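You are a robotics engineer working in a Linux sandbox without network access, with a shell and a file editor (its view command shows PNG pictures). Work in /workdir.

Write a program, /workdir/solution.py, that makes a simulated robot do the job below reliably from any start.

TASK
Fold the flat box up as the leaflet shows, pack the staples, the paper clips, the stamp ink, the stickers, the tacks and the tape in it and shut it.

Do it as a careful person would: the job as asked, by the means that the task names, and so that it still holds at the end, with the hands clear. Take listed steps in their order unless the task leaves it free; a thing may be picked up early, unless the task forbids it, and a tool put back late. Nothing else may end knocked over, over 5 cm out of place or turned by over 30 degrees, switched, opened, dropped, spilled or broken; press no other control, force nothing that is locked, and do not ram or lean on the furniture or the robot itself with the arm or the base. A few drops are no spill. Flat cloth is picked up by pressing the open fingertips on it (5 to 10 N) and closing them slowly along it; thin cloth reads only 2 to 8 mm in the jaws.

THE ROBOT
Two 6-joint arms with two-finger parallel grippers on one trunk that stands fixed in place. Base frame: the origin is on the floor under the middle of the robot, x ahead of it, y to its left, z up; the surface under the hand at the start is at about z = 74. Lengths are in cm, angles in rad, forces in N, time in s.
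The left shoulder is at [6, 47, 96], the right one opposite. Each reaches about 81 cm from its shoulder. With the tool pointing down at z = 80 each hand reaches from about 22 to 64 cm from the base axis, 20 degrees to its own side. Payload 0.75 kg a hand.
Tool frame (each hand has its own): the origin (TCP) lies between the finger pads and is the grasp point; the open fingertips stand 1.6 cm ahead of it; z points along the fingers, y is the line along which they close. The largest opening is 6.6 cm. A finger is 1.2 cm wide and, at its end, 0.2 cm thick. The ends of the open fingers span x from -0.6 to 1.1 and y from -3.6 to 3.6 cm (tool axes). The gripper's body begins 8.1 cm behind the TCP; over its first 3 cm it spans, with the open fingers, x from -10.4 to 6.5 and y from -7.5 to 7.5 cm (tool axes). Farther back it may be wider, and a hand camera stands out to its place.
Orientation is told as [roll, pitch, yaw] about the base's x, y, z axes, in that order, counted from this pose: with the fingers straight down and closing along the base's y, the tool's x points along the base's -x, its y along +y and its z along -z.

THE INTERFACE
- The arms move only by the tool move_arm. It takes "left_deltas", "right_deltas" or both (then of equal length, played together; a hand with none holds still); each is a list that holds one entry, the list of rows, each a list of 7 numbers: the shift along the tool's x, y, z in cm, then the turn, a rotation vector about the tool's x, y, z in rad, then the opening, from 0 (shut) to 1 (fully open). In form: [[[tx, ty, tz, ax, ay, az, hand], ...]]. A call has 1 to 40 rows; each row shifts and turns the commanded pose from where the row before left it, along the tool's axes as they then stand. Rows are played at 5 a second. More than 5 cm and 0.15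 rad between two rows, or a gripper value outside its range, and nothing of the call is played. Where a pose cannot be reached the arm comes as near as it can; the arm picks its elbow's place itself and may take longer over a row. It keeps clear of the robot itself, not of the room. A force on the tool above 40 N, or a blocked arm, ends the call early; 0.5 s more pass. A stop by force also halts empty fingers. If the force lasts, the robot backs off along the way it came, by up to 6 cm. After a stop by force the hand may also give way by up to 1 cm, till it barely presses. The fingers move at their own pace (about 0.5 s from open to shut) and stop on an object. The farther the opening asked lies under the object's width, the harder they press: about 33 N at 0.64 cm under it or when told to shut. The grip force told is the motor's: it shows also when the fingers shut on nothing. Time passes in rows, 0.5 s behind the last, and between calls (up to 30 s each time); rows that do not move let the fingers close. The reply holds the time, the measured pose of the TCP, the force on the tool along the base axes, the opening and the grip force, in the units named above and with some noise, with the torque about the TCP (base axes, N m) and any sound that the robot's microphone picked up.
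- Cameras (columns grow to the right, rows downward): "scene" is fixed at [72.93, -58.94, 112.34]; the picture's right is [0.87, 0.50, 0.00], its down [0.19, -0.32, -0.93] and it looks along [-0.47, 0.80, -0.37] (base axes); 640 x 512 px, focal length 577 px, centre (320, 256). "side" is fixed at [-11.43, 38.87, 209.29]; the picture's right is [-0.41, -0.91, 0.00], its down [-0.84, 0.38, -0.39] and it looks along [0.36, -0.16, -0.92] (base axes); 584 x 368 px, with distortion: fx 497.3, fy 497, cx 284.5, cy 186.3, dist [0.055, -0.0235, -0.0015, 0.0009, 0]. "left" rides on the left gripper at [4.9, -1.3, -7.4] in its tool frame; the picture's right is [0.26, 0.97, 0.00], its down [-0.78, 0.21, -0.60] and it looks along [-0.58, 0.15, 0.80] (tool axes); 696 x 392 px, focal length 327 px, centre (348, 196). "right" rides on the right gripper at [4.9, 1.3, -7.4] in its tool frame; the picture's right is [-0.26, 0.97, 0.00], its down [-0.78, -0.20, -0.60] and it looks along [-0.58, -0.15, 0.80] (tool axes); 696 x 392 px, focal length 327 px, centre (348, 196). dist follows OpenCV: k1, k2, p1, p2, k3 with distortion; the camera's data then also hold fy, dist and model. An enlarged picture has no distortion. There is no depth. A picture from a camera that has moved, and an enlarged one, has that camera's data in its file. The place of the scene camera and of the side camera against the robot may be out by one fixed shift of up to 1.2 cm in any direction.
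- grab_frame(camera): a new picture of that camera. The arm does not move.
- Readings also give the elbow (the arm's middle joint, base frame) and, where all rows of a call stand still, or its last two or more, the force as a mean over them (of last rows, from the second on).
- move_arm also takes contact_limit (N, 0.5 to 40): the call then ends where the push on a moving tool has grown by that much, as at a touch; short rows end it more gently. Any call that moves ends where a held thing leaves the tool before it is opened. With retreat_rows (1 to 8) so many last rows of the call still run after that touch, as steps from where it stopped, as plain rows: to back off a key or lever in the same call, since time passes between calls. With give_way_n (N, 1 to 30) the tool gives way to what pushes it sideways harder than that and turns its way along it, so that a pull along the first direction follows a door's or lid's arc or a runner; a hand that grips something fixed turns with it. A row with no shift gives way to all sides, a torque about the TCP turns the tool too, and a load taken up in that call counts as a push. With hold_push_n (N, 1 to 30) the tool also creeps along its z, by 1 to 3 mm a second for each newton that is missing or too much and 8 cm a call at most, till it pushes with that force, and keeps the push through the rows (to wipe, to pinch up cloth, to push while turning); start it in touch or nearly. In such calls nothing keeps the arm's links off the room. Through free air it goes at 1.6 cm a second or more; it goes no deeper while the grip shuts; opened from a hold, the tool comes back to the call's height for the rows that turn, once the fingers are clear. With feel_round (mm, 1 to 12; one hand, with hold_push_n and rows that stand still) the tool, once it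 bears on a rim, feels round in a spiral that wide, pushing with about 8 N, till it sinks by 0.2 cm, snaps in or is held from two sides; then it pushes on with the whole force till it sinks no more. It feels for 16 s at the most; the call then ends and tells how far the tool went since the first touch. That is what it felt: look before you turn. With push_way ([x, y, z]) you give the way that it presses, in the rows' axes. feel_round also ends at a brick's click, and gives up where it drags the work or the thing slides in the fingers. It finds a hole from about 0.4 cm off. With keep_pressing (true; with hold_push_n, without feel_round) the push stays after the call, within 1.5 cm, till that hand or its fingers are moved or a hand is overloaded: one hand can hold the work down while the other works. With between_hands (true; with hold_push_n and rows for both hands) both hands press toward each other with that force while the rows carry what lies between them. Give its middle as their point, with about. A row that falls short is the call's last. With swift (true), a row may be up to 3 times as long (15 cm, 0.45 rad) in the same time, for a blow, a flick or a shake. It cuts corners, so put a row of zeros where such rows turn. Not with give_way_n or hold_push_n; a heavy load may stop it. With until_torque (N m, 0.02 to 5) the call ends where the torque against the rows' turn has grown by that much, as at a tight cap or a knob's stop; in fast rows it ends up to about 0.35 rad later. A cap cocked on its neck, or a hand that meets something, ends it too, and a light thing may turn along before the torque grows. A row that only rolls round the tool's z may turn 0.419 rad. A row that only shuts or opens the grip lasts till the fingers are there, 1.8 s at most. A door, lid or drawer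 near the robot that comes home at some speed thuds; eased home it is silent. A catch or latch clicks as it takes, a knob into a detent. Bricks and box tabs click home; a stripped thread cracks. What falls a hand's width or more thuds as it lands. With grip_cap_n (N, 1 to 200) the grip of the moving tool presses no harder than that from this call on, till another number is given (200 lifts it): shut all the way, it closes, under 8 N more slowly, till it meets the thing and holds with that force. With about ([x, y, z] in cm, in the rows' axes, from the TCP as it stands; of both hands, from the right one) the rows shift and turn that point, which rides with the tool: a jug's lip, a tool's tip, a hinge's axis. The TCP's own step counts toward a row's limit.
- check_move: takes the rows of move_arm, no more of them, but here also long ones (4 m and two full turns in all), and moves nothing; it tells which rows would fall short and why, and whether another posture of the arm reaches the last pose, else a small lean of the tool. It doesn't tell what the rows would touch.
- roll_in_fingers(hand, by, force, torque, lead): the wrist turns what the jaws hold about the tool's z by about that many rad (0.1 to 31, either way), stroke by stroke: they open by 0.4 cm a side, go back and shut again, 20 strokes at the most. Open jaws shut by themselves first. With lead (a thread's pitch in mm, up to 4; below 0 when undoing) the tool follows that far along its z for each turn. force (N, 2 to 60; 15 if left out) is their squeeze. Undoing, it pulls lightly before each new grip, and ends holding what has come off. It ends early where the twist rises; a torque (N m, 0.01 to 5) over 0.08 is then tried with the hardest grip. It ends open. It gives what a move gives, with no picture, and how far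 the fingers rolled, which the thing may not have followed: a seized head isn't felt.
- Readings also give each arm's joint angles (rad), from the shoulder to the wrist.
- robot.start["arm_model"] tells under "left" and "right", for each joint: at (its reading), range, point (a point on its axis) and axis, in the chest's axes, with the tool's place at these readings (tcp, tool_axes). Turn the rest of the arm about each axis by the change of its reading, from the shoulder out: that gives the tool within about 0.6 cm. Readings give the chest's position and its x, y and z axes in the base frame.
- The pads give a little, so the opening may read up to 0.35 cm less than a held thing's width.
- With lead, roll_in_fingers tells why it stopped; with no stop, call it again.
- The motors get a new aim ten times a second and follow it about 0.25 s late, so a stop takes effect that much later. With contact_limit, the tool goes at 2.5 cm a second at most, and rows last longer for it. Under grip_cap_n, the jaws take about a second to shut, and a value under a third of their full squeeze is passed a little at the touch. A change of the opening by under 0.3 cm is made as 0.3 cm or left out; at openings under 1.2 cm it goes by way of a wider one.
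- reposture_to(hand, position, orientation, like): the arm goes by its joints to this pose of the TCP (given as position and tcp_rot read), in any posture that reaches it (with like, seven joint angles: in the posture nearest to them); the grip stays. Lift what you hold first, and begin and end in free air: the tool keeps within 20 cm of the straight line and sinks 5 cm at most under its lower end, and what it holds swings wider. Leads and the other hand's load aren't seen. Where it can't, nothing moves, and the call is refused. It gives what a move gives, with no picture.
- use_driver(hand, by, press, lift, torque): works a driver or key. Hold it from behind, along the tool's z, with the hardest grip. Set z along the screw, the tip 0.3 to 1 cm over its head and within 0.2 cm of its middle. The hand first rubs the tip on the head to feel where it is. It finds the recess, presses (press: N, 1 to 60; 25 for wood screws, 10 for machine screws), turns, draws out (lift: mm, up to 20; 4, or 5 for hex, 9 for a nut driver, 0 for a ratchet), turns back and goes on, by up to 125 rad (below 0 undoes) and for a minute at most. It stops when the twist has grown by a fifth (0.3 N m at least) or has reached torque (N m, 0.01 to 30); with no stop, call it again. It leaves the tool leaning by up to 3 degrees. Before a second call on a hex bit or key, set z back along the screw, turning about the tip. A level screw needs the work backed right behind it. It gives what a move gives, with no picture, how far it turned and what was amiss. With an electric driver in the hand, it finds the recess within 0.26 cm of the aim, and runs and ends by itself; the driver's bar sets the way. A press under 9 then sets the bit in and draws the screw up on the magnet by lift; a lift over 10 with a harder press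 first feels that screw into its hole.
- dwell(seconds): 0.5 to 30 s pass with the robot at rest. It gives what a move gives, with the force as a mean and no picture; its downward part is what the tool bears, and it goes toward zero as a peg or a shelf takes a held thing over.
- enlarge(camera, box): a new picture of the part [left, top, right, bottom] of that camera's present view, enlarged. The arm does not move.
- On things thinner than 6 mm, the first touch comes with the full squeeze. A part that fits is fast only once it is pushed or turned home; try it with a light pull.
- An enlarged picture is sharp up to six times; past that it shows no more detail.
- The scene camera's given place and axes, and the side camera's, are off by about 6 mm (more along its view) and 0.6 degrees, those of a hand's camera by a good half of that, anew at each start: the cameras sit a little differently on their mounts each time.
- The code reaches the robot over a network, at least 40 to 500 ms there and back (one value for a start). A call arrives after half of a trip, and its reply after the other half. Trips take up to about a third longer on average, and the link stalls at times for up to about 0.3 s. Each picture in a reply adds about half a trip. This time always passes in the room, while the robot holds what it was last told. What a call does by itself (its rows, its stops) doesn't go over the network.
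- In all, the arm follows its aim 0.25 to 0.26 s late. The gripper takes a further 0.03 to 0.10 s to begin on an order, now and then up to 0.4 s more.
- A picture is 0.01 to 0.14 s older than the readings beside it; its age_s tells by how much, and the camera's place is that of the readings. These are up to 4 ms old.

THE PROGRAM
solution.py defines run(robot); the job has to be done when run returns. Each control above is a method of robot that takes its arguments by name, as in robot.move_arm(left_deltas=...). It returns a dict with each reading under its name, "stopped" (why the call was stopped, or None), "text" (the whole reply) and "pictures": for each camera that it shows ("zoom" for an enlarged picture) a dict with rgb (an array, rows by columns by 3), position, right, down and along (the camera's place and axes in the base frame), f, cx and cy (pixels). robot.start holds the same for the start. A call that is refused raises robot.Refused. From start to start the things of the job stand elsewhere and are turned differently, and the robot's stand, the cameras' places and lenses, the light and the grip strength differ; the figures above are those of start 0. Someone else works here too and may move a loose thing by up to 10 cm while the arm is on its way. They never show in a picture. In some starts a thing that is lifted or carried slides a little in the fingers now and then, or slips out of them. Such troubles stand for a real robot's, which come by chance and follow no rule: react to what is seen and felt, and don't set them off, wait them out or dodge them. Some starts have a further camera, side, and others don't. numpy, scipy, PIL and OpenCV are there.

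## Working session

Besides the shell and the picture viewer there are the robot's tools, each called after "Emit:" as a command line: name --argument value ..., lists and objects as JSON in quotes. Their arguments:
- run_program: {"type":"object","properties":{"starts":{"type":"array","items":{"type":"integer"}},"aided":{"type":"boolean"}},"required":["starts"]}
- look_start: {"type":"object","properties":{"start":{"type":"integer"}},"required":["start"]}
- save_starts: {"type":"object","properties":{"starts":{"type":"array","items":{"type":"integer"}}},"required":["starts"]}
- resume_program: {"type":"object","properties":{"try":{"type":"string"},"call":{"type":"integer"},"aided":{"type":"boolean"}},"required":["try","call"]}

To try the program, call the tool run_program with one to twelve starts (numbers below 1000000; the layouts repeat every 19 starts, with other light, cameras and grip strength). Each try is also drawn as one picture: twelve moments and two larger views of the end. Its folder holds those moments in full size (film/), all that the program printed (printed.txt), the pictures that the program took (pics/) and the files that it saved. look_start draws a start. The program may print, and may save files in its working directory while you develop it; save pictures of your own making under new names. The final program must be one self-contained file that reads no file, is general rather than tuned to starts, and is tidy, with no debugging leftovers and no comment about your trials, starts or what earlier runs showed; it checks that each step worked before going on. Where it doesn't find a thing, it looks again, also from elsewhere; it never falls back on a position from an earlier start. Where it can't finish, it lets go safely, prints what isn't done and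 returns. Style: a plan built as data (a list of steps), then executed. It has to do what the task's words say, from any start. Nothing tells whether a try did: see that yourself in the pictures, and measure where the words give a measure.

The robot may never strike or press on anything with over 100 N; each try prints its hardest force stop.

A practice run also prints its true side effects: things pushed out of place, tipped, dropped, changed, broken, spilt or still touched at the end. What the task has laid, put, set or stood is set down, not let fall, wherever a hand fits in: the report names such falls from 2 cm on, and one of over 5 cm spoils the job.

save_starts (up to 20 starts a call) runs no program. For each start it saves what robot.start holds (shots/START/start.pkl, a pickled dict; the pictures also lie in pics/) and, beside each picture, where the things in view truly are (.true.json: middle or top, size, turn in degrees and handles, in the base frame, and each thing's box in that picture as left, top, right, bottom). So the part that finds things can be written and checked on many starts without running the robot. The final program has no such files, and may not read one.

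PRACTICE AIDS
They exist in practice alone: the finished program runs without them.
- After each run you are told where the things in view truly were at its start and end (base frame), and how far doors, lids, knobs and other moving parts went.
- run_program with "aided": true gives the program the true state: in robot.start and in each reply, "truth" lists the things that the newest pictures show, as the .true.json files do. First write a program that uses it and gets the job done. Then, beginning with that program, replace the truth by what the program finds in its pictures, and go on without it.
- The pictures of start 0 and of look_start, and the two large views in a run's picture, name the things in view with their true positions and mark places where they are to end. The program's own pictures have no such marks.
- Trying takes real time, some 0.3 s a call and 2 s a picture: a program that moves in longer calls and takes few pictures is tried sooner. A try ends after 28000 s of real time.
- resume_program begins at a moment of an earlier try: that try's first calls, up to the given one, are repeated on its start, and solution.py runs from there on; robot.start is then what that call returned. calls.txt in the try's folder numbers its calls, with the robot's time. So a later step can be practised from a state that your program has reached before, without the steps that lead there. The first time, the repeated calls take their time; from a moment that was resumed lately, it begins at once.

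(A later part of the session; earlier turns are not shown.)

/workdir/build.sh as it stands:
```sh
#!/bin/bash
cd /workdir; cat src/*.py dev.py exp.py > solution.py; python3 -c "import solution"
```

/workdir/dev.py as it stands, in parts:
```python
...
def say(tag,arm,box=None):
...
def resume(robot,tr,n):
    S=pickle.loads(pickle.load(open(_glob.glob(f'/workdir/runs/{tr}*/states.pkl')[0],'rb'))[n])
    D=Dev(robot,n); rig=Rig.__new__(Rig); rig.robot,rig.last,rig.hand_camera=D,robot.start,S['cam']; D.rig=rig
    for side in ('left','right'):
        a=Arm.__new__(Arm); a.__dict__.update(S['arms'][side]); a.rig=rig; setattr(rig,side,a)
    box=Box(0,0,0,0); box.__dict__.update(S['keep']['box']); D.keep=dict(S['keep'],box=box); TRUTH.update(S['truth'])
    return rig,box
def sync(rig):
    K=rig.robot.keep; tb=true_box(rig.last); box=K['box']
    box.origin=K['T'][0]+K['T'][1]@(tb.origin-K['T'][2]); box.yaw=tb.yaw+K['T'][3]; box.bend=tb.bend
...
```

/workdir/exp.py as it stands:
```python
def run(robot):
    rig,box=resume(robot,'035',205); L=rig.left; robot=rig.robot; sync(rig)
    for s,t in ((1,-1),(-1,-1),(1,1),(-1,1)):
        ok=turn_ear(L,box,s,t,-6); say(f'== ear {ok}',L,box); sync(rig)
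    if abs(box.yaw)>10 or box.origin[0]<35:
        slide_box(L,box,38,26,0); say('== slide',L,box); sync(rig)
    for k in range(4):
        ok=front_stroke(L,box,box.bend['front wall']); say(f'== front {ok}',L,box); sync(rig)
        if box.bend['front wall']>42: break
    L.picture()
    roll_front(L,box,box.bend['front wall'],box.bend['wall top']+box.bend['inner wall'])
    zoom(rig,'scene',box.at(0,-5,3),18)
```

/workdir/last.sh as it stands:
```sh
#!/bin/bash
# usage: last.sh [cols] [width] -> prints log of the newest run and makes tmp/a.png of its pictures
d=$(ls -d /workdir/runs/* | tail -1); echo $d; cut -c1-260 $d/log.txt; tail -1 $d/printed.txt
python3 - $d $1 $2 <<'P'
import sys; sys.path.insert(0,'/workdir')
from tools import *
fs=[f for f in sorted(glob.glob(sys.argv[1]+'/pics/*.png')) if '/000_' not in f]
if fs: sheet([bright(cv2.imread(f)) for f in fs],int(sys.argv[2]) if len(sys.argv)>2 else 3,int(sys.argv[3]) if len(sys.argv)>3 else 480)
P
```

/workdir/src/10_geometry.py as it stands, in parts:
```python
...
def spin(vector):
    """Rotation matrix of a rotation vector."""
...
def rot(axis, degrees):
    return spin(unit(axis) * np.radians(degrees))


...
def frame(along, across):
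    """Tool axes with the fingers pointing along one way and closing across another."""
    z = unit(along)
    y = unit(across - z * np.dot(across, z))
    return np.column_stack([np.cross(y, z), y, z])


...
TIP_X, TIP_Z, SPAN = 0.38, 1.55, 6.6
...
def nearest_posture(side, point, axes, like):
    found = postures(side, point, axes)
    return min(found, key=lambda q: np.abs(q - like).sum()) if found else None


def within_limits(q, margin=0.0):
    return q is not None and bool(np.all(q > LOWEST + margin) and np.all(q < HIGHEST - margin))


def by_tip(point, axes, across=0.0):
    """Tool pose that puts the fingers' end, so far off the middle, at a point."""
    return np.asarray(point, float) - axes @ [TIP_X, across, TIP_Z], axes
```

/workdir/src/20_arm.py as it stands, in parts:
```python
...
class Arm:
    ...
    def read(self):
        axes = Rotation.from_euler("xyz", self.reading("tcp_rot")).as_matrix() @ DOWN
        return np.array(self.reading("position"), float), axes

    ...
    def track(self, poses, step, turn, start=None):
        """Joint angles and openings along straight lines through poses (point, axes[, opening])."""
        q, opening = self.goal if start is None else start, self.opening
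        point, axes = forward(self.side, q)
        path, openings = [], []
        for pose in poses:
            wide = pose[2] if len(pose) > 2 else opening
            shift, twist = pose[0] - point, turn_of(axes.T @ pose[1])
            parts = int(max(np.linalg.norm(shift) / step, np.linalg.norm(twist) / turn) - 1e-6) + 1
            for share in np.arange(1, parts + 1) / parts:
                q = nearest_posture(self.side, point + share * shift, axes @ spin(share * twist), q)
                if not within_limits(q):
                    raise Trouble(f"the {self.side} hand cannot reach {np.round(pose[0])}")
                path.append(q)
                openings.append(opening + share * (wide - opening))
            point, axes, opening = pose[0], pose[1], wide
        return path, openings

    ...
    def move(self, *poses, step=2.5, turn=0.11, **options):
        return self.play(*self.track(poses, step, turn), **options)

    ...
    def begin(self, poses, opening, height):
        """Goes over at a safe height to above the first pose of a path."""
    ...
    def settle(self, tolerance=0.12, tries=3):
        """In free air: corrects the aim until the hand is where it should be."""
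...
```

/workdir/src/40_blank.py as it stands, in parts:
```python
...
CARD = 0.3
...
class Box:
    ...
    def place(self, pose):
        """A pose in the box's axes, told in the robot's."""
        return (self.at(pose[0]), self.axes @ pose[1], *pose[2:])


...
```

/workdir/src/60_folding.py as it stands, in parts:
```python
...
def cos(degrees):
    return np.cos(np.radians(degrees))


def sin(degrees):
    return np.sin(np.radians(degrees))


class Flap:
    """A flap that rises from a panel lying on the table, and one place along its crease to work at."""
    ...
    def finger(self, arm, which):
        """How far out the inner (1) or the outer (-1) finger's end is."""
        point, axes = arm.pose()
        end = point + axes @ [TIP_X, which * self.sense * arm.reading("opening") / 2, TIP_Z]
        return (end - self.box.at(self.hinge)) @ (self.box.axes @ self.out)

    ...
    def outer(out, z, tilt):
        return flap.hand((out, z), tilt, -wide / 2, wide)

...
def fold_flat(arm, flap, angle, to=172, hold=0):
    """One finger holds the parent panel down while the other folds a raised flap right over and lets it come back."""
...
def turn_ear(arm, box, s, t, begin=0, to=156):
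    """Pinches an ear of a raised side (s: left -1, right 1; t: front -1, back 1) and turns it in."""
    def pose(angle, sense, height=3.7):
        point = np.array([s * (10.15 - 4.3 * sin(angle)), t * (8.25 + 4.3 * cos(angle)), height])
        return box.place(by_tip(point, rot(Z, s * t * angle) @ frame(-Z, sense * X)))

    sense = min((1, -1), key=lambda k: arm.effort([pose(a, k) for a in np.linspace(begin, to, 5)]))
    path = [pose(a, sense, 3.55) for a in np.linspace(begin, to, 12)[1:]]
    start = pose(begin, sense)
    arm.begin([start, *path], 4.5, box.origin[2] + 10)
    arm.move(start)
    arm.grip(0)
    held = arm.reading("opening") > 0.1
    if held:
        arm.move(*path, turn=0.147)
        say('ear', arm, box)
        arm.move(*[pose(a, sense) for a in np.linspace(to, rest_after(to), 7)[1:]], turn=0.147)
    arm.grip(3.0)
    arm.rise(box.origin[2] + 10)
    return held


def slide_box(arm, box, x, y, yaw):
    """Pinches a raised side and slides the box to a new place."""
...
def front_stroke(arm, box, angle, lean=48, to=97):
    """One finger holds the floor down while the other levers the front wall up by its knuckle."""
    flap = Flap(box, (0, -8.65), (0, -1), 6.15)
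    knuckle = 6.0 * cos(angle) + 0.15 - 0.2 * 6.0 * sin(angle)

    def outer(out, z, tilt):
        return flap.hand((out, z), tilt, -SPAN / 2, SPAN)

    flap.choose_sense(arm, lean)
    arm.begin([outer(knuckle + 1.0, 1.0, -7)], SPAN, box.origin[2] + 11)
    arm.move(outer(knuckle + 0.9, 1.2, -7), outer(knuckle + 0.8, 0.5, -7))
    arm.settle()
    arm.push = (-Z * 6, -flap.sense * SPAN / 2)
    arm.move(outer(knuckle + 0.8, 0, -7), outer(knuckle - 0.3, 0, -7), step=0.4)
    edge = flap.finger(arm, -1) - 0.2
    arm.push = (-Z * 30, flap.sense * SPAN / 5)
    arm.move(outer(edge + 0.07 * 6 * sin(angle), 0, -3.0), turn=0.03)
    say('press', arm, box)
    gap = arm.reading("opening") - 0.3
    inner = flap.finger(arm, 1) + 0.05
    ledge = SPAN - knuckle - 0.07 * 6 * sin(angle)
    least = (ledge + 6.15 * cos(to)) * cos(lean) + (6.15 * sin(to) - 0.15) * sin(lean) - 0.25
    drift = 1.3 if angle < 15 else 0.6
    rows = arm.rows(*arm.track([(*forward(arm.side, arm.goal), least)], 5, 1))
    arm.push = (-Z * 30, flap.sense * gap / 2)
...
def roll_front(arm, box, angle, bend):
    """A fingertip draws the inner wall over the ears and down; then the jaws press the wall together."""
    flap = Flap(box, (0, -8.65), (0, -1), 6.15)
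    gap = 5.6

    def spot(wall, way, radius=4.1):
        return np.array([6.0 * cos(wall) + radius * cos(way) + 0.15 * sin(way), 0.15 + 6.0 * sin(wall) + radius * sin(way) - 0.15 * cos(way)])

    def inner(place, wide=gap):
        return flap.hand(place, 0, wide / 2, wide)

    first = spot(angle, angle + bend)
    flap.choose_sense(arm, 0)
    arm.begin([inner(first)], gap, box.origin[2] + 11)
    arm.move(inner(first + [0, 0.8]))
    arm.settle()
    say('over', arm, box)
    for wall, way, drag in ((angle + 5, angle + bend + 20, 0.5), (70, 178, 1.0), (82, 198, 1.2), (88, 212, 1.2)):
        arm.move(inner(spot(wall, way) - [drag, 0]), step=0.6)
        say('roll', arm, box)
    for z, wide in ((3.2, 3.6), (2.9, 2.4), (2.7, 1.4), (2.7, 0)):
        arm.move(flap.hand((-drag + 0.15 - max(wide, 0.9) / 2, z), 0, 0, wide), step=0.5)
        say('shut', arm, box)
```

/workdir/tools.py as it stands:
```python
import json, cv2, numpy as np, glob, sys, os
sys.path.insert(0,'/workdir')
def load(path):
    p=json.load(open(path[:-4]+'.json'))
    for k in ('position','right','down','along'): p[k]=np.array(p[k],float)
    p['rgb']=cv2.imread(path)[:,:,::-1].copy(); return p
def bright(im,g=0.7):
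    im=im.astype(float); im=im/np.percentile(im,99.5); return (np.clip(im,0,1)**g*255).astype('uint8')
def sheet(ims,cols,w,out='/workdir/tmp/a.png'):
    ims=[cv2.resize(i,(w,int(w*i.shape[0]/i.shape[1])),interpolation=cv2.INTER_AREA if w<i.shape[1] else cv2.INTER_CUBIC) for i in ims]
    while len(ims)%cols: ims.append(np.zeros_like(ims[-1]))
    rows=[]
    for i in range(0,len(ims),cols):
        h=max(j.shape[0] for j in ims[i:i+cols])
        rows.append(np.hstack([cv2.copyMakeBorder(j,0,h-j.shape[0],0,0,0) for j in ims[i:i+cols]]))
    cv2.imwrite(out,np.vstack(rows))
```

```bash
cd /workdir; python3 - <<'P'
s=open('src/20_arm.py').read()
s=s.replace('''                q = nearest_posture(self.side, point + share * shift, axes @ spin(share * twist), q)
                if not within_limits(q):
''','''                before, q = q, nearest_posture(self.side, point + share * shift, axes @ spin(share * twist), q)
                if not within_limits(q) or np.abs(q - before).max() > 1.0:
''')
open('src/20_arm.py','w').write(s)
s=open('src/60_folding.py').read()
s=s.replace('''    def pose(angle, sense, height=3.7):
        point = np.array([s * (10.15 - 4.3 * sin(angle)), t * (8.25 + 4.3 * cos(angle)), height])
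        return box.place(by_tip(point, rot(Z, s * t * angle) @ frame(-Z, sense * X)))
''','''    tilt = rot(Y, s * (90 - min(box.bend[f"{'left' if s < 0 else 'right'} side"], 86)))

    def pose(angle, sense, height=3.55):
        point = [s * 10.15, 0, CARD / 2] + tilt @ [-s * 4.3 * sin(angle), t * (8.25 + 4.3 * cos(angle)), height]
        return box.place(by_tip(point, tilt @ rot(Z, s * t * angle) @ frame(-Z, sense * X)))
''').replace("path = [pose(a, sense, 3.55) for a in","path = [pose(a, sense, 3.3) for a in")
open('src/60_folding.py','w').write(s)
P
./build.sh
```

```text
(no output)
```

Emit:
resume_program --try "035_start11" --call 205 --aided true

```text
start 11: the program ran to its end; ended at 596 s after 69 calls; force stops 1, the hardest at 40 N; side effects: flat box roll is still touched; flat box inner is still touched; picture: runs/038_start11/film.png
truly, at the start (base frame, cm): flat box middle [42.7, 23.6, 74.1], turned -3.0 degrees; staples middle [33.3, -20.1, 75.3], turned -22.0 degrees; flat box inside top [42.7, 23.8, 74.3], turned -3.0 degrees; paper clips middle [41.3, -23.9, 75.4], turned -29.0 degrees; stamp ink middle [36.6, -13.1, 75.7], turned -23.0 degrees; stickers middle [44.6, -16.8, 75.3], turned -27.0 degrees; tacks middle [39.9, -6.0, 75.4], turned -20.0 degrees; tape middle [47.9, -9.7, 75.3], turned -28.0 degrees; grey goods tray middle [40.6, -14.9, 74.6], turned -25.0 degrees; flat box left front ear middle [29.3, 13.0, 74.1], turned to -0.0 degrees (shut 90.0, open 0.0); flat box inner wall middle [41.8, 6.4, 74.1], turned to -0.0 degrees (shut 90.0, open 0.0); flat box wall top middle [41.9, 9.3, 74.1], turned to -0.0 degrees (shut 90.0, open 0.0); flat box front wall middle [42.1, 12.3, 74.1], turned to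 -0.0 degrees (shut 90.0, open 0.0); flat box left side middle [29.9, 24.3, 74.1], turned to 0.0 degrees (shut 90.0, open 0.0); flat box right front ear middle [54.9, 11.7, 74.1], turned to -0.0 degrees (shut 90.0, open 0.0); flat box left back ear middle [30.5, 35.5, 74.1], turned to 0.0 degrees (shut 90.0, open 0.0)
truly, at the end (base frame, cm): flat box middle [38.9, 29.7, 74.1], turned -3.0 degrees; staples middle [33.3, -20.1, 75.3], turned -22.0 degrees; flat box inside top [38.9, 29.8, 74.3], turned -3.0 degrees; paper clips middle [41.3, -23.9, 75.4], turned -29.0 degrees; stamp ink middle [36.6, -13.1, 75.7], turned -23.0 degrees; stickers middle [44.6, -16.8, 75.3], turned -27.0 degrees; tacks middle [39.9, -6.0, 75.4], turned -20.0 degrees; tape middle [47.9, -9.7, 75.3], turned -28.0 degrees; flat box wall top middle [38.4, 20.9, 79.8], turned to 2.0 degrees (shut 90.0, open 0.0); flat box inner wall middle [38.5, 23.4, 79.4], turned to 105.2 degrees (shut 90.0, open 0.0); flat box front wall middle [38.4, 21.0, 76.8], turned to 88.8 degrees (shut 90.0, open 0.0); flat box left front ear middle [31.1, 21.7, 77.0], turned to 89.5 degrees (shut 90.0, open 0.0); flat box right front ear middle [46.2, 22.7, 76.7], turned to 126.9 degrees (shut 90.0, open 0.0); flat box right side middle [48.9, 29.1, 76.8], turned to 92.0 degrees (shut 90.0, open 0.0); flat box left side middle [28.6, 30.2, 76.8], turned to 86.8 degrees (shut 90.0, open 0.0); flat box right back ear middle [46.5, 38.1, 76.7], turned to 79.7 degrees (shut 90.0, open 0.0)
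truly, parts that move: flat box left front ear turns from 90 (shut) to 0 (open) degrees: -0 at the start, -9 to 154.8 on the way, 89.5 at the end; flat box inner wall turns from 90 (shut) to 0 (open) degrees: -0 at the start, -0 to 106 on the way, 105.2 at the end; flat box wall top turns from 90 (shut) to 0 (open) degrees: -0 at the start, -1.1 to 6 on the way, 2 at the end; flat box front wall turns from 90 (shut) to 0 (open) degrees: -0 at the start, -0 to 94.8 on the way, 88.8 at the end; flat box left side turns from 90 (shut) to 0 (open) degrees: 0 at the start, 0 to 92.1 on the way, 86.8 at the end; flat box right front ear turns from 90 (shut) to 0 (open) degrees: -0 at the start, -7 to 154.6 on the way, 126.9 at the end; flat box left back ear turns from 90 (shut) to 0 (open) degrees: 0 at the start, -9.1 to 154.6 on the way, 79.3 at the end; flat box back wall turns from 90 (shut) to 0 (open) degrees: -0 at the start, -0.1 to 0.3 on the way, 0 at the end
```

```bash
cd /workdir; ./last.sh 3 600
```

```text
/workdir/runs/038_start11
#210 ear t=468 l tip=[ 8.62 -4.49  3.62] miss=[-0.2 -0.2 -0. ] F=[-3  1  1] o=0.18/33 box=38.7,27.4,-2,0 RFE=155 RS=82 IW=85 WT=2 RBE=-7 LS=84
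#213 == ear True t=473 l tip=[ 6.15 -8.85  8.28] miss=[-0.2 -0.2 -0.2] F=[ 0  0 -1] o=3.00/0 box=38.7,27.3,-2,0 RFE=80 LFE=-9
#217 ear t=485 l tip=[-8.8  -4.56  3.74] miss=[-0.1 -0.2  0.1] F=[ 2 -3  2] o=0.18/33 box=38.4,27.5,-1,0 LFE=155 LS=86 LBE=-9
#220 == ear True t=491 l tip=[-6.49 -8.74  8.34] miss=[-0.2 -0.1 -0.1] F=[0 0 0] o=3.00/0 box=38.4,27.6,-1,0 LFE=80 LS=85
#224 ear t=502 l tip=[8.94 4.35 3.81] miss=[0.1 0.  0.1] F=[-2  2  5] o=0.18/34 box=38.4,27.2,1,0 RBE=155 RS=80
#227 == ear True t=508 l tip=[6.41 8.65 8.37] miss=[-0.   0.  -0.2] F=[ 0 -1 -1] o=3.00/0 box=38.4,27.2,1,0 RBE=81
#231 ear t=520 l tip=[-8.68  4.24  3.74] miss=[ 0.  -0.1  0.1] F=[1 2 1] o=0.18/33 box=38.1,26.9,0,0 LBE=155 LS=87
#234 == ear True t=526 l tip=[-6.26  8.47  8.52] miss=[-0.  -0.1  0.1] F=[ 0  1 -2] o=3.00/0 box=37.8,26.8,0,0 LBE=80 LS=85
#241 press t=536 l tip=[ -0.43 -11.46   0.13] miss=[-0.4 -0.1 -0. ] F=[ 3 -7 16] o=6.59/0 box=37.8,26.9,0,0 
#242 tilt 0.45 3.98 t=544 l tip=[-0.69 -9.71  2.59] miss=[-0.7 -0.9  0.2] F=[ 2 -8 24] o=5.70/12 box=38.0,27.8,-3,0 FW=48 IW=101 WT=6 LFE=81 LS=83
#243 back t=546 l tip=[ -0.42 -11.14   0.38] miss=[-0.4 -0.  -0. ] F=[-2  2 15] o=6.51/1 box=38.0,27.8,-3,0 FW=15 WT=2 IW=86 LFE=80
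#244 == front False t=548 l tip=[ -0.2  -11.5    9.71] miss=[-0.2 -0.4  0.3] F=[ 0 -1 -1] o=6.47/0 box=38.0,27.8,-3,0 
#250 press t=557 l tip=[ -0.4  -11.04   0.08] miss=[-0.4 -0.1 -0.1] F=[ 4 -5 16] o=6.47/0 box=38.0,27.8,-3,0 
#251 tilt 0.86 4.25 t=561 l tip=[-0.58 -9.65  2.37] miss=[-0.6 -0.5  0. ] F=[ 3 -7 23] o=5.14/13 box=38.2,28.5,-6,0 FW=69 LFE=85 RFE=84 LS=80 RS=79 LBE=79
#252 back t=563 l tip=[ -0.43 -11.17   0.42] miss=[-0.4  0.1  0. ] F=[-3  2 13] o=6.40/0 box=38.2,28.5,-5,0 FW=33 RFE=80 LFE=80
#253 == front False t=565 l tip=[ -0.13 -11.64   9.63] miss=[-0.2 -0.4  0.2] F=[ 0  0 -1] o=6.40/0 box=38.2,28.5,-5,0 
#258 press t=572 l tip=[-0.34 -9.69  0.11] miss=[-0.3  0.1 -0.1] F=[ 4 -4 16] o=6.40/0 box=38.2,28.9,-5,0 
#259 tilt 1.86 4.92 t=576 l tip=[-0.4  -7.98  2.11] miss=[-0.4 -0.2 -0.2] F=[ 6 -7 23] o=4.88/0 box=38.1,29.1,-5,0 FW=95 WT=4 IW=83 RFE=117 LFE=119 RS=78 LS=78 RBE=80
#260 back t=578 l tip=[-0.29 -9.36  0.43] miss=[-0.2  0.3  0. ] F=[-4  2 17] o=6.55/0 box=37.9,29.4,-4,0 FW=47 WT=2 RFE=80 LFE=80
#261 == front True t=580 l tip=[-0.11 -9.65  9.6 ] miss=[-0.1 -0.   0.1] F=[ 0  0 -1] o=6.55/0 box=37.9,29.4,-4,0 
#264 over t=583 l tip=[  0.03 -12.86   8.57] miss=[0.  0.  0.1] F=[1 0 0] o=5.55/0 box=37.9,29.4,-4,0 
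#265 roll t=584 l tip=[ -0.01 -11.01   6.92] miss=[-0.   0.1 -0. ] F=[ 2 -2  0] o=5.55/0 box=38.0,29.5,-4,0 IW=103 FW=51
#266 roll t=586 l tip=[ 0.07 -8.7   6.55] miss=[ 0.  -0.3  0.5] F=[ 1 -3  2] o=5.55/0 box=38.0,29.6,-4,0 IW=102 FW=68 RFE=100 LFE=99
#267 roll t=588 l tip=[ 0.09 -6.97  5.44] miss=[0.1 0.2 0.5] F=[-3  3 11] o=5.59/1 box=38.0,29.6,-4,0 WT=3 FW=85 RFE=127 LFE=126 RS=87 LS=87
#268 roll t=589 l tip=[ 0.27 -6.77  5.08] miss=[0.3 0.1 1. ] F=[-4  3 22] o=5.62/2 box=38.1,29.5,-4,0 FW=90 RFE=135 LFE=134 RS=92 LS=92
#269 shut t=590 l tip=[ 0.38 -6.61  5.05] miss=[ 0.3 -0.8  1.9] F=[-4 -2 35] o=4.77/34 box=38.2,29.2,-4,0 IW=106 WT=-1
#270 shut t=592 l tip=[ 0.54 -6.71  5.  ] miss=[ 0.5 -0.3  2.1] F=[-11   8  35] o=4.77/33 box=38.4,29.1,-4,0 RFE=133 LFE=133
#271 shut t=593 l tip=[ 0.88 -7.1   5.11] miss=[0. 0. 0.] F=[-1  0  4] o=4.81/3 box=38.8,28.8,-4,0 IW=104 WT=2 RFE=132 LFE=132 >>stopped in row 2 (left hand): the force on the tool passed its limit at 40 N (the readings are from after the stop); the commanded 
#272 shut t=595 l tip=[ 1.07 -7.89  5.9 ] miss=[ 0.9 -0.8  3.2] F=[-10   8  37] o=1.33/33 box=38.9,29.7,-3,0 IW=105 LFE=90 RFE=128 LS=87
```

```bash
cd /workdir; cat > exp.py <<'P'
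def run(robot):
    rig,box=resume(robot,'028',128); L=rig.left; robot=rig.robot; sync(rig)
    for s,n in ((1,'right side'),(-1,'left side')):
        fold_flat(L,Flap(box,(s*10.15,0),(s,0),5.35),box.bend[n],150); say('== flat',L,box); sync(rig)
    for s,t in ((1,-1),(-1,-1),(1,1),(-1,1)):
        ok=turn_ear(L,box,s,t,-4,159); say(f'== ear {ok}',L,box); sync(rig)
    if abs(box.yaw)>10 or box.origin[0]<35:
        slide_box(L,box,38,26,0); say('== slide',L,box); sync(rig)
    for k in range(4):
        ok=front_stroke(L,box,box.bend['front wall']); say(f'== front {ok}',L,box); sync(rig)
        if box.bend['front wall']>42: break
    roll_front(L,box,box.bend['front wall'],box.bend['wall top']+box.bend['inner wall'])
P
python3 - <<'P'
s=open('/workdir/src/60_folding.py').read()
s=s.replace("for wall, way, drag in ((angle + 5, angle + bend + 20, 0.5), (70, 178, 1.0), (82, 198, 1.2), (88, 212, 1.2)):","for wall, way, drag in ((angle + 7, angle + bend + 15, 0.5), (68, 86 + bend, 0.9), (80, 100 + bend, 1.1), (90, 118 + bend, 1.2), (90, 212, 1.0)):")
s=s[:s.index("    for z, wide in ((3.2, 3.6)")]
open('/workdir/src/60_folding.py','w').write(s)
P
./build.sh
```

```text
(no output)
```

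Emit:
resume_program --try "028_start11" --call 128 --aided true

```text
start 11: the program crashed; ended at 331 s after 17 calls; force stops 0; side effects: none; picture: runs/039_start11/film.png
truly, at the start (base frame, cm): flat box middle [42.7, 23.6, 74.1], turned -3.0 degrees; staples middle [33.3, -20.1, 75.3], turned -22.0 degrees; flat box inside top [42.7, 23.8, 74.3], turned -3.0 degrees; paper clips middle [41.3, -23.9, 75.4], turned -29.0 degrees; stamp ink middle [36.6, -13.1, 75.7], turned -23.0 degrees; stickers middle [44.6, -16.8, 75.3], turned -27.0 degrees; tacks middle [39.9, -6.0, 75.4], turned -20.0 degrees; tape middle [47.9, -9.7, 75.3], turned -28.0 degrees; grey goods tray middle [40.6, -14.9, 74.6], turned -25.0 degrees; flat box left front ear middle [29.3, 13.0, 74.1], turned to -0.0 degrees (shut 90.0, open 0.0); flat box inner wall middle [41.8, 6.4, 74.1], turned to -0.0 degrees (shut 90.0, open 0.0); flat box wall top middle [41.9, 9.3, 74.1], turned to -0.0 degrees (shut 90.0, open 0.0); flat box front wall middle [42.1, 12.3, 74.1], turned to -0.0 degrees (shut 90.0, open 0.0); flat box left side middle [29.9, 24.3, 74.1], turned to 0.0 degrees (shut 90.0, open 0.0); flat box right front ear middle [54.9, 11.7, 74.1], turned to -0.0 degrees (shut 90.0, open 0.0); flat box left back ear middle [30.5, 35.5, 74.1], turned to 0.0 degrees (shut 90.0, open 0.0)
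truly, at the end (base frame, cm): flat box middle [38.9, 24.4, 74.1], turned 1.0 degrees; staples middle [33.3, -20.1, 75.3], turned -22.0 degrees; flat box inside top [38.9, 24.5, 74.3], turned 1.0 degrees; paper clips middle [41.3, -23.9, 75.4], turned -29.0 degrees; stamp ink middle [36.6, -13.1, 75.7], turned -23.0 degrees; stickers middle [44.6, -16.8, 75.3], turned -27.0 degrees; tacks middle [39.9, -6.0, 75.4], turned -20.0 degrees; tape middle [47.9, -9.7, 75.3], turned -28.0 degrees; flat box left side middle [28.3, 24.2, 76.8], turned to 81.3 degrees (shut 90.0, open 0.0); flat box left front ear middle [28.4, 13.0, 76.8], turned to -1.7 degrees (shut 90.0, open 0.0); flat box left back ear middle [28.1, 35.5, 76.8], turned to -1.7 degrees (shut 90.0, open 0.0); flat box front wall middle [39.0, 13.0, 74.2], turned to 0.5 degrees (shut 90.0, open 0.0); flat box back wall middle [38.7, 35.7, 74.2], turned to 0.0 degrees (shut 90.0, open 0.0); flat box inner wall middle [39.0, 8.9, 76.7], turned to 70.3 degrees (shut 90.0, open 0.0); flat box wall top middle [39.0, 10.0, 74.2], turned to 1.7 degrees (shut 90.0, open 0.0); flat box right side middle [49.5, 24.5, 76.8], turned to 79.0 degrees (shut 90.0, open 0.0)
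truly, parts that move: flat box left front ear turns from 90 (shut) to 0 (open) degrees: -0 at the start, -12.8 to -0 on the way, -1.7 at the end; flat box inner wall turns from 90 (shut) to 0 (open) degrees: -0 at the start, -0 to 70.8 on the way, 70.3 at the end; flat box wall top turns from 90 (shut) to 0 (open) degrees: -0 at the start, -0 to 1.9 on the way, 1.7 at the end; flat box front wall turns from 90 (shut) to 0 (open) degrees: -0 at the start, -0 to 0.5 on the way, 0.5 at the end; flat box left side turns from 90 (shut) to 0 (open) degrees: 0 at the start, 0 to 141.4 on the way, 81.3 at the end; flat box right front ear turns from 90 (shut) to 0 (open) degrees: -0 at the start, -18.2 to -0 on the way, -5.5 at the end; flat box left back ear turns from 90 (shut) to 0 (open) degrees: 0 at the start, -12.8 to 0 on the way, -1.7 at the end; flat box right side turns from 90 (shut) to 0 (open) degrees: 71.5 at the start, 71.5 to 142.6 on the way, 79 at the end
Traceback (most recent call last):
  File "solution.py", line 825, in run
    ok=turn_ear(L,box,s,t,-4,159); say(f'== ear {ok}',L,box); sync(rig)
  File "solution.py", line 647, in turn_ear
    arm.begin([start, *path], 4.5, box.origin[2] + 10)
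    ~~~~~~~~~^^^^^^^^^^^^^^^^^^^^^^^^^^^^^^^^^^^^^^^^^
  File "solution.py", line 233, in begin
    raise Trouble(f"the {self.side} hand cannot work at {np.round(poses[0][0])}")
<run_path>.Trouble: the left hand cannot work at [50. 11. 79.]
```

```bash
cd /workdir; ./last.sh 3 600
```

```text
/workdir/runs/039_start11
#132 press t=305 l tip=[7.67 0.34 0.43] miss=[-0.3  0.3 -0. ] F=[ 3 -1 18] o=6.59/0 box=38.6,24.4,0,0 RS=77 RFE=-1 RBE=-1 WT=2 IW=71 LS=78
#133 over t=309 l tip=[5.96 0.31 1.71] miss=[0. 0. 0.] F=[ 1 -1  4] o=2.77/2 box=38.6,24.5,0,0 RS=143 RFE=-18 RBE=-18 >>stopped in row 12 (left hand): the held thing left the tool; the commanded pose is now the measured one
#134 back t=312 l tip=[7.61 0.2  0.45] miss=[-0.4  0.2 -0. ] F=[-4  3 14] o=6.59/0 box=38.3,24.5,0,0 RS=79 RFE=-6 RBE=-6
#136 == flat t=314 l tip=[ 9.55 -0.23  8.92] miss=[ 0.  -0.2  0.5] F=[ 0  0 -2] o=6.59/0 box=38.3,24.5,0,0 
#141 press t=322 l tip=[-7.8   0.39  0.47] miss=[-0.4  0.4 -0. ] F=[-6  4 31] o=6.51/0 box=38.4,24.5,0,0 
#142 over t=325 l tip=[-6.02  0.36  1.33] miss=[-0.5  0.4  0.1] F=[-2  2 19] o=3.29/3 box=38.5,24.5,0,0 LS=141 LBE=-13 LFE=-13
#143 back t=328 l tip=[-7.58  0.11  0.51] miss=[-0.2  0.1  0. ] F=[ 0 -1  9] o=6.59/0 box=38.9,24.3,1,0 LS=81 LBE=-2 LFE=-2
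#145 == flat t=330 l tip=[-8.77 -0.09  8.66] miss=[ 0.1 -0.1  0.2] F=[ 0  0 -2] o=6.59/0 box=38.9,24.4,1,0 
<run_path>.Trouble: the left hand cannot work at [50. 11. 79.]
```

```bash
cd /workdir; cat > exp.py <<'P'
def run(robot):
    rig,box=resume(robot,'039',145); L=rig.left; robot=rig.robot; sync(rig)
    slide_box(L,box,37.5,27,0); say('== slide',L,box); sync(rig)
    for s,t in ((1,-1),(-1,-1),(1,1),(-1,1)):
        ok=turn_ear(L,box,s,t,-4,159); say(f'== ear {ok}',L,box); sync(rig)
    for k in range(4):
        ok=front_stroke(L,box,box.bend['front wall']); say(f'== front {ok}',L,box); sync(rig)
        if box.bend['front wall']>42: break
    roll_front(L,box,box.bend['front wall'],box.bend['wall top']+box.bend['inner wall'])
P
./build.sh
```

```text
(no output)
```

Emit:
resume_program --try "039_start11" --call 145 --aided true

```text
start 11: the program ran to its end; ended at 497 s after 82 calls; force stops 0; side effects: none; picture: runs/040_start11/film.png
truly, at the start (base frame, cm): flat box middle [42.7, 23.6, 74.1], turned -3.0 degrees; staples middle [33.3, -20.1, 75.3], turned -22.0 degrees; flat box inside top [42.7, 23.8, 74.3], turned -3.0 degrees; paper clips middle [41.3, -23.9, 75.4], turned -29.0 degrees; stamp ink middle [36.6, -13.1, 75.7], turned -23.0 degrees; stickers middle [44.6, -16.8, 75.3], turned -27.0 degrees; tacks middle [39.9, -6.0, 75.4], turned -20.0 degrees; tape middle [47.9, -9.7, 75.3], turned -28.0 degrees; grey goods tray middle [40.6, -14.9, 74.6], turned -25.0 degrees; flat box left front ear middle [29.3, 13.0, 74.1], turned to -0.0 degrees (shut 90.0, open 0.0); flat box inner wall middle [41.8, 6.4, 74.1], turned to -0.0 degrees (shut 90.0, open 0.0); flat box wall top middle [41.9, 9.3, 74.1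], turned to -0.0 degrees (shut 90.0, open 0.0); flat box front wall middle [42.1, 12.3, 74.1], turned to -0.0 degrees (shut 90.0, open 0.0); flat box left side middle [29.9, 24.3, 74.1], turned to 0.0 degrees (shut 90.0, open 0.0); flat box right front ear middle [54.9, 11.7, 74.1], turned to -0.0 degrees (shut 90.0, open 0.0); flat box left back ear middle [30.5, 35.5, 74.1], turned to 0.0 degrees (shut 90.0, open 0.0)
truly, at the end (base frame, cm): flat box middle [35.1, 40.3, 74.2], turned -3.0 degrees; staples middle [33.3, -20.1, 75.3], turned -22.0 degrees; flat box inside top [35.1, 40.5, 74.3], turned -3.0 degrees; paper clips middle [41.3, -23.9, 75.4], turned -29.0 degrees; stamp ink middle [36.6, -13.1, 75.7], turned -23.0 degrees; stickers middle [44.6, -16.8, 75.3], turned -27.0 degrees; tacks middle [39.9, -6.0, 75.4], turned -20.0 degrees; tape middle [47.9, -9.7, 75.3], turned -28.0 degrees; flat box front wall middle [34.4, 29.0, 74.2], turned to 0.0 degrees (shut 90.0, open 0.0); flat box right front ear middle [42.5, 31.1, 77.4], turned to 80.2 degrees (shut 90.0, open 0.0); flat box left front ear middle [26.9, 32.0, 77.2], turned to 80.8 degrees (shut 90.0, open 0.0); flat box wall top middle [34.3, 26.0, 74.2], turned to -0.3 degrees (shut 90.0, open 0.0); flat box inner wall middle [34.1, 23.3, 75.1], turned to 22.3 degrees (shut 90.0, open 0.0); flat box right side middle [45.8, 39.7, 76.7], turned to 76.7 degrees (shut 90.0, open 0.0); flat box left side middle [24.5, 40.9, 76.8], turned to 81.3 degrees (shut 90.0, open 0.0); flat box right back ear middle [43.5, 48.7, 77.4], turned to 79.7 degrees (shut 90.0, open 0.0)
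truly, parts that move: flat box left front ear turns from 90 (shut) to 0 (open) degrees: -0 at the start, -12.8 to 157.5 on the way, 80.8 at the end; flat box inner wall turns from 90 (shut) to 0 (open) degrees: -0 at the start, -0 to 70.8 on the way, 22.3 at the end; flat box wall top turns from 90 (shut) to 0 (open) degrees: -0 at the start, -3.5 to 1.9 on the way, -0.3 at the end; flat box front wall turns from 90 (shut) to 0 (open) degrees: -0 at the start, -2.5 to 0.5 on the way, 0 at the end; flat box left side turns from 90 (shut) to 0 (open) degrees: 0 at the start, 0 to 141.4 on the way, 81.3 at the end; flat box right front ear turns from 90 (shut) to 0 (open) degrees: -0 at the start, -18.2 to 155.9 on the way, 80.2 at the end; flat box left back ear turns from 90 (shut) to 0 (open) degrees: 0 at the start, -12.8 to 154.9 on the way, 79.2 at the end; flat box right side turns from 90 (shut) to 0 (open) degrees: 71.5 at the start, 71.5 to 142.6 on the way, 76.7 at the end
```

```bash
cd /workdir; ./last.sh 3 600
```

```text
/workdir/runs/040_start11
#151 == slide t=339 l tip=[-9.89 -0.06  8.62] miss=[ 0.3 -0.1  0.2] F=[ 1  1 -2] o=3.00/0 box=38.0,27.7,0,0 LS=81 LFE=-2 LBE=-2 IW=70 WT=2 RS=79
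#155 ear t=354 l tip=[ 9.23 -4.33  3.77] miss=[-0.  -0.1  0.1] F=[-3  0  2] o=0.18/33 box=38.2,28.2,-1,0 RFE=156 RS=78 RBE=-6
#158 == ear True t=360 l tip=[ 6.56 -8.57  8.61] miss=[-0.1 -0.1  0.1] F=[ 2  0 -2] o=3.00/0 box=38.1,28.1,-1,0 RFE=81
#162 ear t=371 l tip=[-8.99 -4.26  3.82] miss=[ 0.1 -0.   0.2] F=[ 2 -2  1] o=0.18/33 box=38.1,28.6,0,0 LFE=158 LS=82
#165 == ear True t=377 l tip=[-6.52 -8.46  8.39] miss=[-0.1  0.  -0. ] F=[0 0 0] o=3.00/0 box=38.1,28.4,0,0 LFE=82
#169 ear t=388 l tip=[9.51 4.14 4.01] miss=[ 0.2 -0.1  0.3] F=[-2  1  4] o=0.18/33 box=38.6,27.9,3,1 RBE=156 RS=77
#172 == ear True t=394 l tip=[6.65 8.57 8.65] miss=[-0.1  0.1  0.1] F=[ 0  0 -2] o=3.00/0 box=38.7,27.8,4,0 RBE=81
#176 ear t=406 l tip=[-8.81  4.26  3.81] miss=[0.3 0.  0.2] F=[0 1 5] o=0.18/33 box=38.3,27.1,0,0 LBE=155 LS=84
#179 == ear True t=412 l tip=[-6.41  8.4   8.43] miss=[ 0.  -0.1  0. ] F=[ 0  0 -1] o=3.00/0 box=38.1,27.1,0,0 LBE=80 LS=82
#185 press t=421 l tip=[ -0.23 -11.68   0.33] miss=[-0.2 -0.2  0.2] F=[ 2 -2 25] o=6.59/0 box=37.9,27.7,0,1 FW=-2 WT=-4 IW=6
#186 tilt 0.45 3.98 t=426 l tip=[-1.06 -9.18  1.63] miss=[-1.  -0.2 -0.7] F=[ 4 -8 21] o=3.66/0 box=37.2,30.6,-1,0 FW=-0 WT=2 IW=25
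#187 back t=428 l tip=[ -0.78 -11.15   0.34] miss=[-0.7  0.1 -0.1] F=[-8  4 24] o=6.59/1 box=37.1,30.6,-1,0 WT=-0 IW=4
#188 == front True t=430 l tip=[ -0.22 -11.22   9.12] miss=[-0.2 -0.  -0.3] F=[0 1 0] o=6.59/0 box=37.1,30.6,-1,0 IW=24
#195 press t=439 l tip=[ -0.25 -11.85   0.35] miss=[-0.3 -0.1  0.2] F=[ 2 -1 24] o=6.55/0 box=37.0,31.0,-1,0 FW=-2 WT=-3 IW=4
#196 tilt 0.45 3.97 t=442 l tip=[-1.06 -9.67  1.71] miss=[-1.  -0.5 -0.7] F=[ 4 -6 20] o=3.70/0 box=36.3,33.5,-2,0 FW=-0 WT=1 IW=23
#197 back t=444 l tip=[ -0.78 -11.75   0.37] miss=[-0.7 -0.  -0.1] F=[-7  5 23] o=6.59/0 box=36.3,33.5,-1,0 WT=-0 IW=4
#198 == front True t=446 l tip=[ -0.35 -12.02   9.41] miss=[-0.4 -0.3 -0. ] F=[ 0  1 -1] o=6.59/0 box=36.3,33.5,-1,0 IW=23
#205 press t=455 l tip=[  0.01 -11.3    0.33] miss=[ 0.  -0.1  0.2] F=[ 3 -4 18] o=6.59/0 box=36.5,34.5,-1,0 FW=-2 WT=-2 IW=4
#206 tilt 0.45 3.97 t=459 l tip=[-0.74 -8.71  1.78] miss=[-0.7 -0.1 -0.6] F=[ 3 -7 17] o=3.74/0 box=36.0,37.3,-3,0 FW=-0 WT=1 IW=23
#207 back t=462 l tip=[ -0.48 -10.5    0.4 ] miss=[-0.4  0.3 -0. ] F=[-5  1 19] o=6.59/0 box=36.0,37.6,-2,0 WT=-0 IW=5
#208 == front True t=463 l tip=[  0.08 -10.81   9.48] miss=[ 0.1 -0.1  0. ] F=[ 0  0 -2] o=6.59/0 box=36.0,37.6,-2,0 IW=22
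#215 press t=473 l tip=[ -0.37 -11.94   0.41] miss=[-0.4 -0.2  0.2] F=[ 0  0 23] o=6.59/0 box=35.7,37.8,-3,0 FW=-2 WT=-2 IW=4
#216 tilt 0.45 3.98 t=476 l tip=[-1.21 -9.8   1.71] miss=[-1.2 -0.5 -0.7] F=[ 5 -6 18] o=3.74/0 box=35.0,40.3,-3,0 FW=-0 WT=1 IW=23 LFE=81
#217 back t=478 l tip=[ -1.02 -11.88   0.35] miss=[-1.  -0.  -0.1] F=[-7  4 23] o=6.59/0 box=35.1,40.3,-3,0 WT=-0 IW=4
#218 == front True t=480 l tip=[ -0.58 -12.15   9.49] miss=[-0.6 -0.3  0. ] F=[ 1  0 -1] o=6.59/0 box=35.1,40.3,-3,0 IW=22
#222 over t=485 l tip=[  0.05 -21.22   2.38] miss=[0.1 0.1 0. ] F=[ 2 -2  0] o=5.59/0 box=35.1,40.3,-3,0 
#223 roll t=486 l tip=[ -0.   -20.33   3.22] miss=[-0.  -0.1 -0. ] F=[ 1 -2 -1] o=5.59/0 box=35.1,40.3,-3,0 
#224 roll t=491 l tip=[  0.05 -11.47   9.6 ] miss=[ 0.1  0.2 -0.1] F=[ 1 -2 -1] o=5.59/0 box=35.1,40.3,-3,0 
#225 roll t=492 l tip=[ 0.09 -9.13  9.51] miss=[ 0.1  0.2 -0.1] F=[ 2 -2 -1] o=5.59/0 box=35.1,40.3,-3,0 
#226 roll t=494 l tip=[ 0.13 -7.1   8.97] miss=[0.1 0.1 0.1] F=[ 1 -1 -1] o=5.59/0 box=35.1,40.3,-3,0 
#227 roll t=497 l tip=[ 0.05 -6.76  4.12] miss=[0.1 0.1 0. ] F=[1 0 2] o=5.59/0 box=35.1,40.3,-3,0 
```

```bash
cd /workdir; python3 - <<'P'
s=open('/workdir/src/60_folding.py').read()
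s=s.replace('''    arm.begin([outer(knuckle + 1.0, 1.0, -7)], SPAN, box.origin[2] + 11)
    arm.move(outer(knuckle + 0.9, 1.2, -7), outer(knuckle + 0.8, 0.5, -7))
    arm.settle()
    arm.push = (-Z * 6, -flap.sense * SPAN / 2)
    arm.move(outer(knuckle + 0.8, 0, -7), outer(knuckle - 0.3, 0, -7), step=0.4)
    edge = flap.finger(arm, -1) - 0.2
''','''    over = max(0.0, 5.15 * cos(angle + box.bend["wall top"] + box.bend["inner wall"]))
    tilt = -7 - 4 * over
    arm.begin([outer(knuckle + over + 1.0, 1.0, tilt)], SPAN, box.origin[2] + 11)
    arm.move(outer(knuckle + over + 1.0, 1.2, tilt), outer(knuckle + 0.8, 0.5, tilt))
    arm.settle()
    arm.push = (-Z * 6, -flap.sense * SPAN / 2)
    arm.move(outer(knuckle + 0.8, 0, tilt), outer(knuckle - 0.3, 0, tilt), step=0.4)
    say('drag', arm, box)
    edge = flap.finger(arm, -1) - 0.2
''').replace('arm.move(outer(edge + 0.07 * 6 * sin(angle), 0, -3.0), turn=0.03)','arm.move(outer(edge + 0.07 * 6 * sin(angle), 0, -3.0), turn=0.07)')
open('/workdir/src/60_folding.py','w').write(s)
P
cat > exp.py <<'P'
def run(robot):
    rig,box=resume(robot,'040',179); L=rig.left; robot=rig.robot; sync(rig)
    for k in range(3):
        ok=front_stroke(L,box,box.bend['front wall']); say(f'== front {ok}',L,box); sync(rig)
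        if box.bend['front wall']>42: break
    else: return
    roll_front(L,box,box.bend['front wall'],box.bend['wall top']+box.bend['inner wall'])
P
./build.sh
```

```text
(no output)
```

Emit:
resume_program --try "040_start11" --call 179 --aided true

```text
start 11: the program ran to its end; ended at 470 s after 26 calls; force stops 0; side effects: none; picture: runs/041_start11/film.png
truly, at the start (base frame, cm): flat box middle [42.7, 23.6, 74.1], turned -3.0 degrees; staples middle [33.3, -20.1, 75.3], turned -22.0 degrees; flat box inside top [42.7, 23.8, 74.3], turned -3.0 degrees; paper clips middle [41.3, -23.9, 75.4], turned -29.0 degrees; stamp ink middle [36.6, -13.1, 75.7], turned -23.0 degrees; stickers middle [44.6, -16.8, 75.3], turned -27.0 degrees; tacks middle [39.9, -6.0, 75.4], turned -20.0 degrees; tape middle [47.9, -9.7, 75.3], turned -28.0 degrees; grey goods tray middle [40.6, -14.9, 74.6], turned -25.0 degrees; flat box left front ear middle [29.3, 13.0, 74.1], turned to -0.0 degrees (shut 90.0, open 0.0); flat box inner wall middle [41.8, 6.4, 74.1], turned to -0.0 degrees (shut 90.0, open 0.0); flat box wall top middle [41.9, 9.3, 74.1], turned to -0.0 degrees (shut 90.0, open 0.0); flat box front wall middle [42.1, 12.3, 74.1], turned to -0.0 degrees (shut 90.0, open 0.0); flat box left side middle [29.9, 24.3, 74.1], turned to 0.0 degrees (shut 90.0, open 0.0); flat box right front ear middle [54.9, 11.7, 74.1], turned to -0.0 degrees (shut 90.0, open 0.0); flat box left back ear middle [30.5, 35.5, 74.1], turned to 0.0 degrees (shut 90.0, open 0.0)
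truly, at the end (base frame, cm): flat box middle [38.0, 29.8, 74.2], turned -4.0 degrees; staples middle [33.3, -20.1, 75.3], turned -22.0 degrees; flat box inside top [38.0, 30.0, 74.3], turned -4.0 degrees; paper clips middle [41.3, -23.9, 75.4], turned -29.0 degrees; stamp ink middle [36.6, -13.1, 75.7], turned -23.0 degrees; stickers middle [44.6, -16.8, 75.3], turned -27.0 degrees; tacks middle [39.9, -6.0, 75.4], turned -20.0 degrees; tape middle [47.9, -9.7, 75.3], turned -28.0 degrees; flat box inner wall middle [37.1, 17.2, 80.5], turned to 61.5 degrees (shut 90.0, open 0.0); flat box wall top middle [37.1, 16.8, 77.8], turned to 1.9 degrees (shut 90.0, open 0.0); flat box front wall middle [37.3, 19.1, 75.9], turned to 39.7 degrees (shut 90.0, open 0.0); flat box right front ear middle [45.4, 20.5, 77.4], turned to 80.9 degrees (shut 90.0, open 0.0); flat box left front ear middle [29.6, 21.6, 77.3], turned to 81.5 degrees (shut 90.0, open 0.0); flat box right side middle [48.8, 29.1, 76.7], turned to 75.5 degrees (shut 90.0, open 0.0); flat box left side middle [27.3, 30.5, 76.8], turned to 78.4 degrees (shut 90.0, open 0.0); flat box right back ear middle [46.6, 38.1, 77.4], turned to 79.9 degrees (shut 90.0, open 0.0)
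truly, parts that move: flat box left front ear turns from 90 (shut) to 0 (open) degrees: -0 at the start, -3.8 to 157.5 on the way, 81.5 at the end; flat box inner wall turns from 90 (shut) to 0 (open) degrees: -0 at the start, -0 to 87.2 on the way, 61.5 at the end; flat box wall top turns from 90 (shut) to 0 (open) degrees: -0 at the start, -0 to 6.6 on the way, 1.9 at the end; flat box front wall turns from 90 (shut) to 0 (open) degrees: -0 at the start, -0 to 92.9 on the way, 39.7 at the end; flat box left side turns from 90 (shut) to 0 (open) degrees: 0 at the start, 0 to 89.7 on the way, 78.4 at the end; flat box right front ear turns from 90 (shut) to 0 (open) degrees: -0 at the start, -5.5 to 155.9 on the way, 80.9 at the end; flat box left back ear turns from 90 (shut) to 0 (open) degrees: 0 at the start, -4 to 154.9 on the way, 79.5 at the end; flat box back wall turns from 90 (shut) to 0 (open) degrees: 0 at the start, -0.2 to 0.9 on the way, -0.1 at the end
```

```bash
cd /workdir; ./last.sh 3 600
```

```text
/workdir/runs/041_start11
#185 drag t=421 l tip=[ -0.29 -11.62   0.8 ] miss=[-0.3 -0.3  0. ] F=[ 2 -5  2] o=6.59/1 box=38.1,27.2,0,0 WT=2 IW=70 RFE=81 LFE=81 RS=77 LS=82 RBE=80
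#186 press t=422 l tip=[ -0.33 -11.56   0.17] miss=[-0.3 -0.2  0. ] F=[ 4 -6 16] o=6.59/1 box=38.0,28.0,0,0 
#187 tilt 0.45 3.98 t=430 l tip=[-0.48 -9.45  2.68] miss=[-0.5 -0.5  0.3] F=[ 4 -7 27] o=5.55/11 box=38.3,28.4,-3,0 FW=49 IW=87 WT=7
#188 back t=432 l tip=[ -0.4  -10.96   0.42] miss=[-0.4 -0.1  0. ] F=[-3  2 20] o=6.59/0 box=38.2,28.3,-2,0 FW=14 WT=2 IW=71
#189 == front False t=434 l tip=[ -0.24 -10.98   9.46] miss=[-0.2 -0.1  0. ] F=[ 1  1 -1] o=6.59/0 box=38.2,28.3,-2,0 
#192 drag t=439 l tip=[ -0.28 -11.19   0.39] miss=[-0.3 -0.4 -0.1] F=[ 2 -5  1] o=6.59/0 box=38.2,28.3,-2,0 
#193 press t=440 l tip=[ -0.31 -11.17   0.14] miss=[-0.3 -0.1 -0. ] F=[ 2 -2 16] o=6.59/0 box=38.2,28.3,-2,0 LBE=80
#194 tilt 0.84 4.23 t=447 l tip=[-0.71 -9.46  2.4 ] miss=[-0.7 -0.9 -0. ] F=[  4 -10  24] o=5.29/11 box=38.3,29.3,-5,0 FW=67 WT=4 IW=77 LFE=84 RFE=82 LS=80
#195 back t=449 l tip=[ -0.52 -11.11   0.49] miss=[-0.5 -0.1  0.1] F=[-4  3 20] o=6.44/0 box=38.3,29.3,-5,1 FW=18 WT=2 IW=71 RFE=81 LFE=82
#196 == front False t=451 l tip=[ -0.13 -11.37   9.53] miss=[-0.2 -0.4  0.1] F=[ 0  0 -2] o=6.44/0 box=38.3,29.3,-5,0 FW=22
#201 drag t=458 l tip=[ -0.26 -10.71   0.34] miss=[-0.3 -0.4 -0.1] F=[ 2 -4  1] o=6.44/1 box=38.3,29.3,-5,0 
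#202 press t=459 l tip=[ -0.31 -10.65   0.13] miss=[-0.3 -0.  -0. ] F=[ 4 -5 16] o=6.44/1 box=38.3,29.4,-5,0 
#203 tilt 1.19 4.47 t=466 l tip=[-0.28 -8.89  2.  ] miss=[-0.3 -0.2 -0.3] F=[ 6 -7 22] o=4.48/0 box=38.1,29.6,-4,0 FW=93 IW=60 RFE=101 LFE=104 RS=76 LS=78
#204 back t=468 l tip=[ -0.2  -10.61   0.4 ] miss=[-0.2  0.1 -0. ] F=[-2  2 17] o=6.59/0 box=38.0,29.7,-4,0 FW=40 IW=61 RFE=81 LFE=82
#205 == front True t=470 l tip=[ -0.14 -10.85   9.49] miss=[-0.2 -0.2  0. ] F=[ 0 -1 -2] o=6.59/0 box=38.0,29.8,-4,0 
```

```bash
cd /workdir; python3 - <<'P'
from tools import *
fs=['runs/038_start11/pics/'+f for f in sorted(os.listdir('runs/038_start11/pics')) if f.endswith('.png') and not f.startswith('000')]
print(fs)
ims=[cv2.imread(f) for f in fs]
for s in (14,13,7,18): ims.append(cv2.imread(f'shots/{s}/pics/000_scene.png'))
sheet(ims[-6:],3,600)
for s in range(19):
    T={}
    for f in glob.glob(f'shots/{s}/pics/*.true.json'):
        for t in json.load(open(f))['things']: T[t['name']]=t
    print(s,[(n,T[n].get('centre'),T[n].get('yaw'),T[n].get('size')) for n in T if 'leaflet' in n or 'table' in n], os.path.exists(f'shots/{s}/pics/000_side.png'))
P
```

```text
['runs/038_start11/pics/317_left.png', 'runs/038_start11/pics/329_scene.png', 'runs/038_start11/pics/330_zoom.png']
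0 [] True
1 [] True
2 [] True
3 [] True
4 [] True
5 [] True
6 [] True
7 [] True
8 [] True
9 [] True
10 [] True
11 [] True
12 [] True
13 [] True
14 [('flat box leaflet', [58.7, 34.9, 87.3], -95.0, [42.0, 19.3, 26.5])] True
15 [] True
16 [('flat box leaflet', [65.3, 31.0, 87.3], -90.0, [42.0, 19.3, 26.5])] True
17 [('flat box leaflet', [59.5, 31.0, 87.3], -93.0, [42.0, 19.3, 26.5])] True
18 [] True
```

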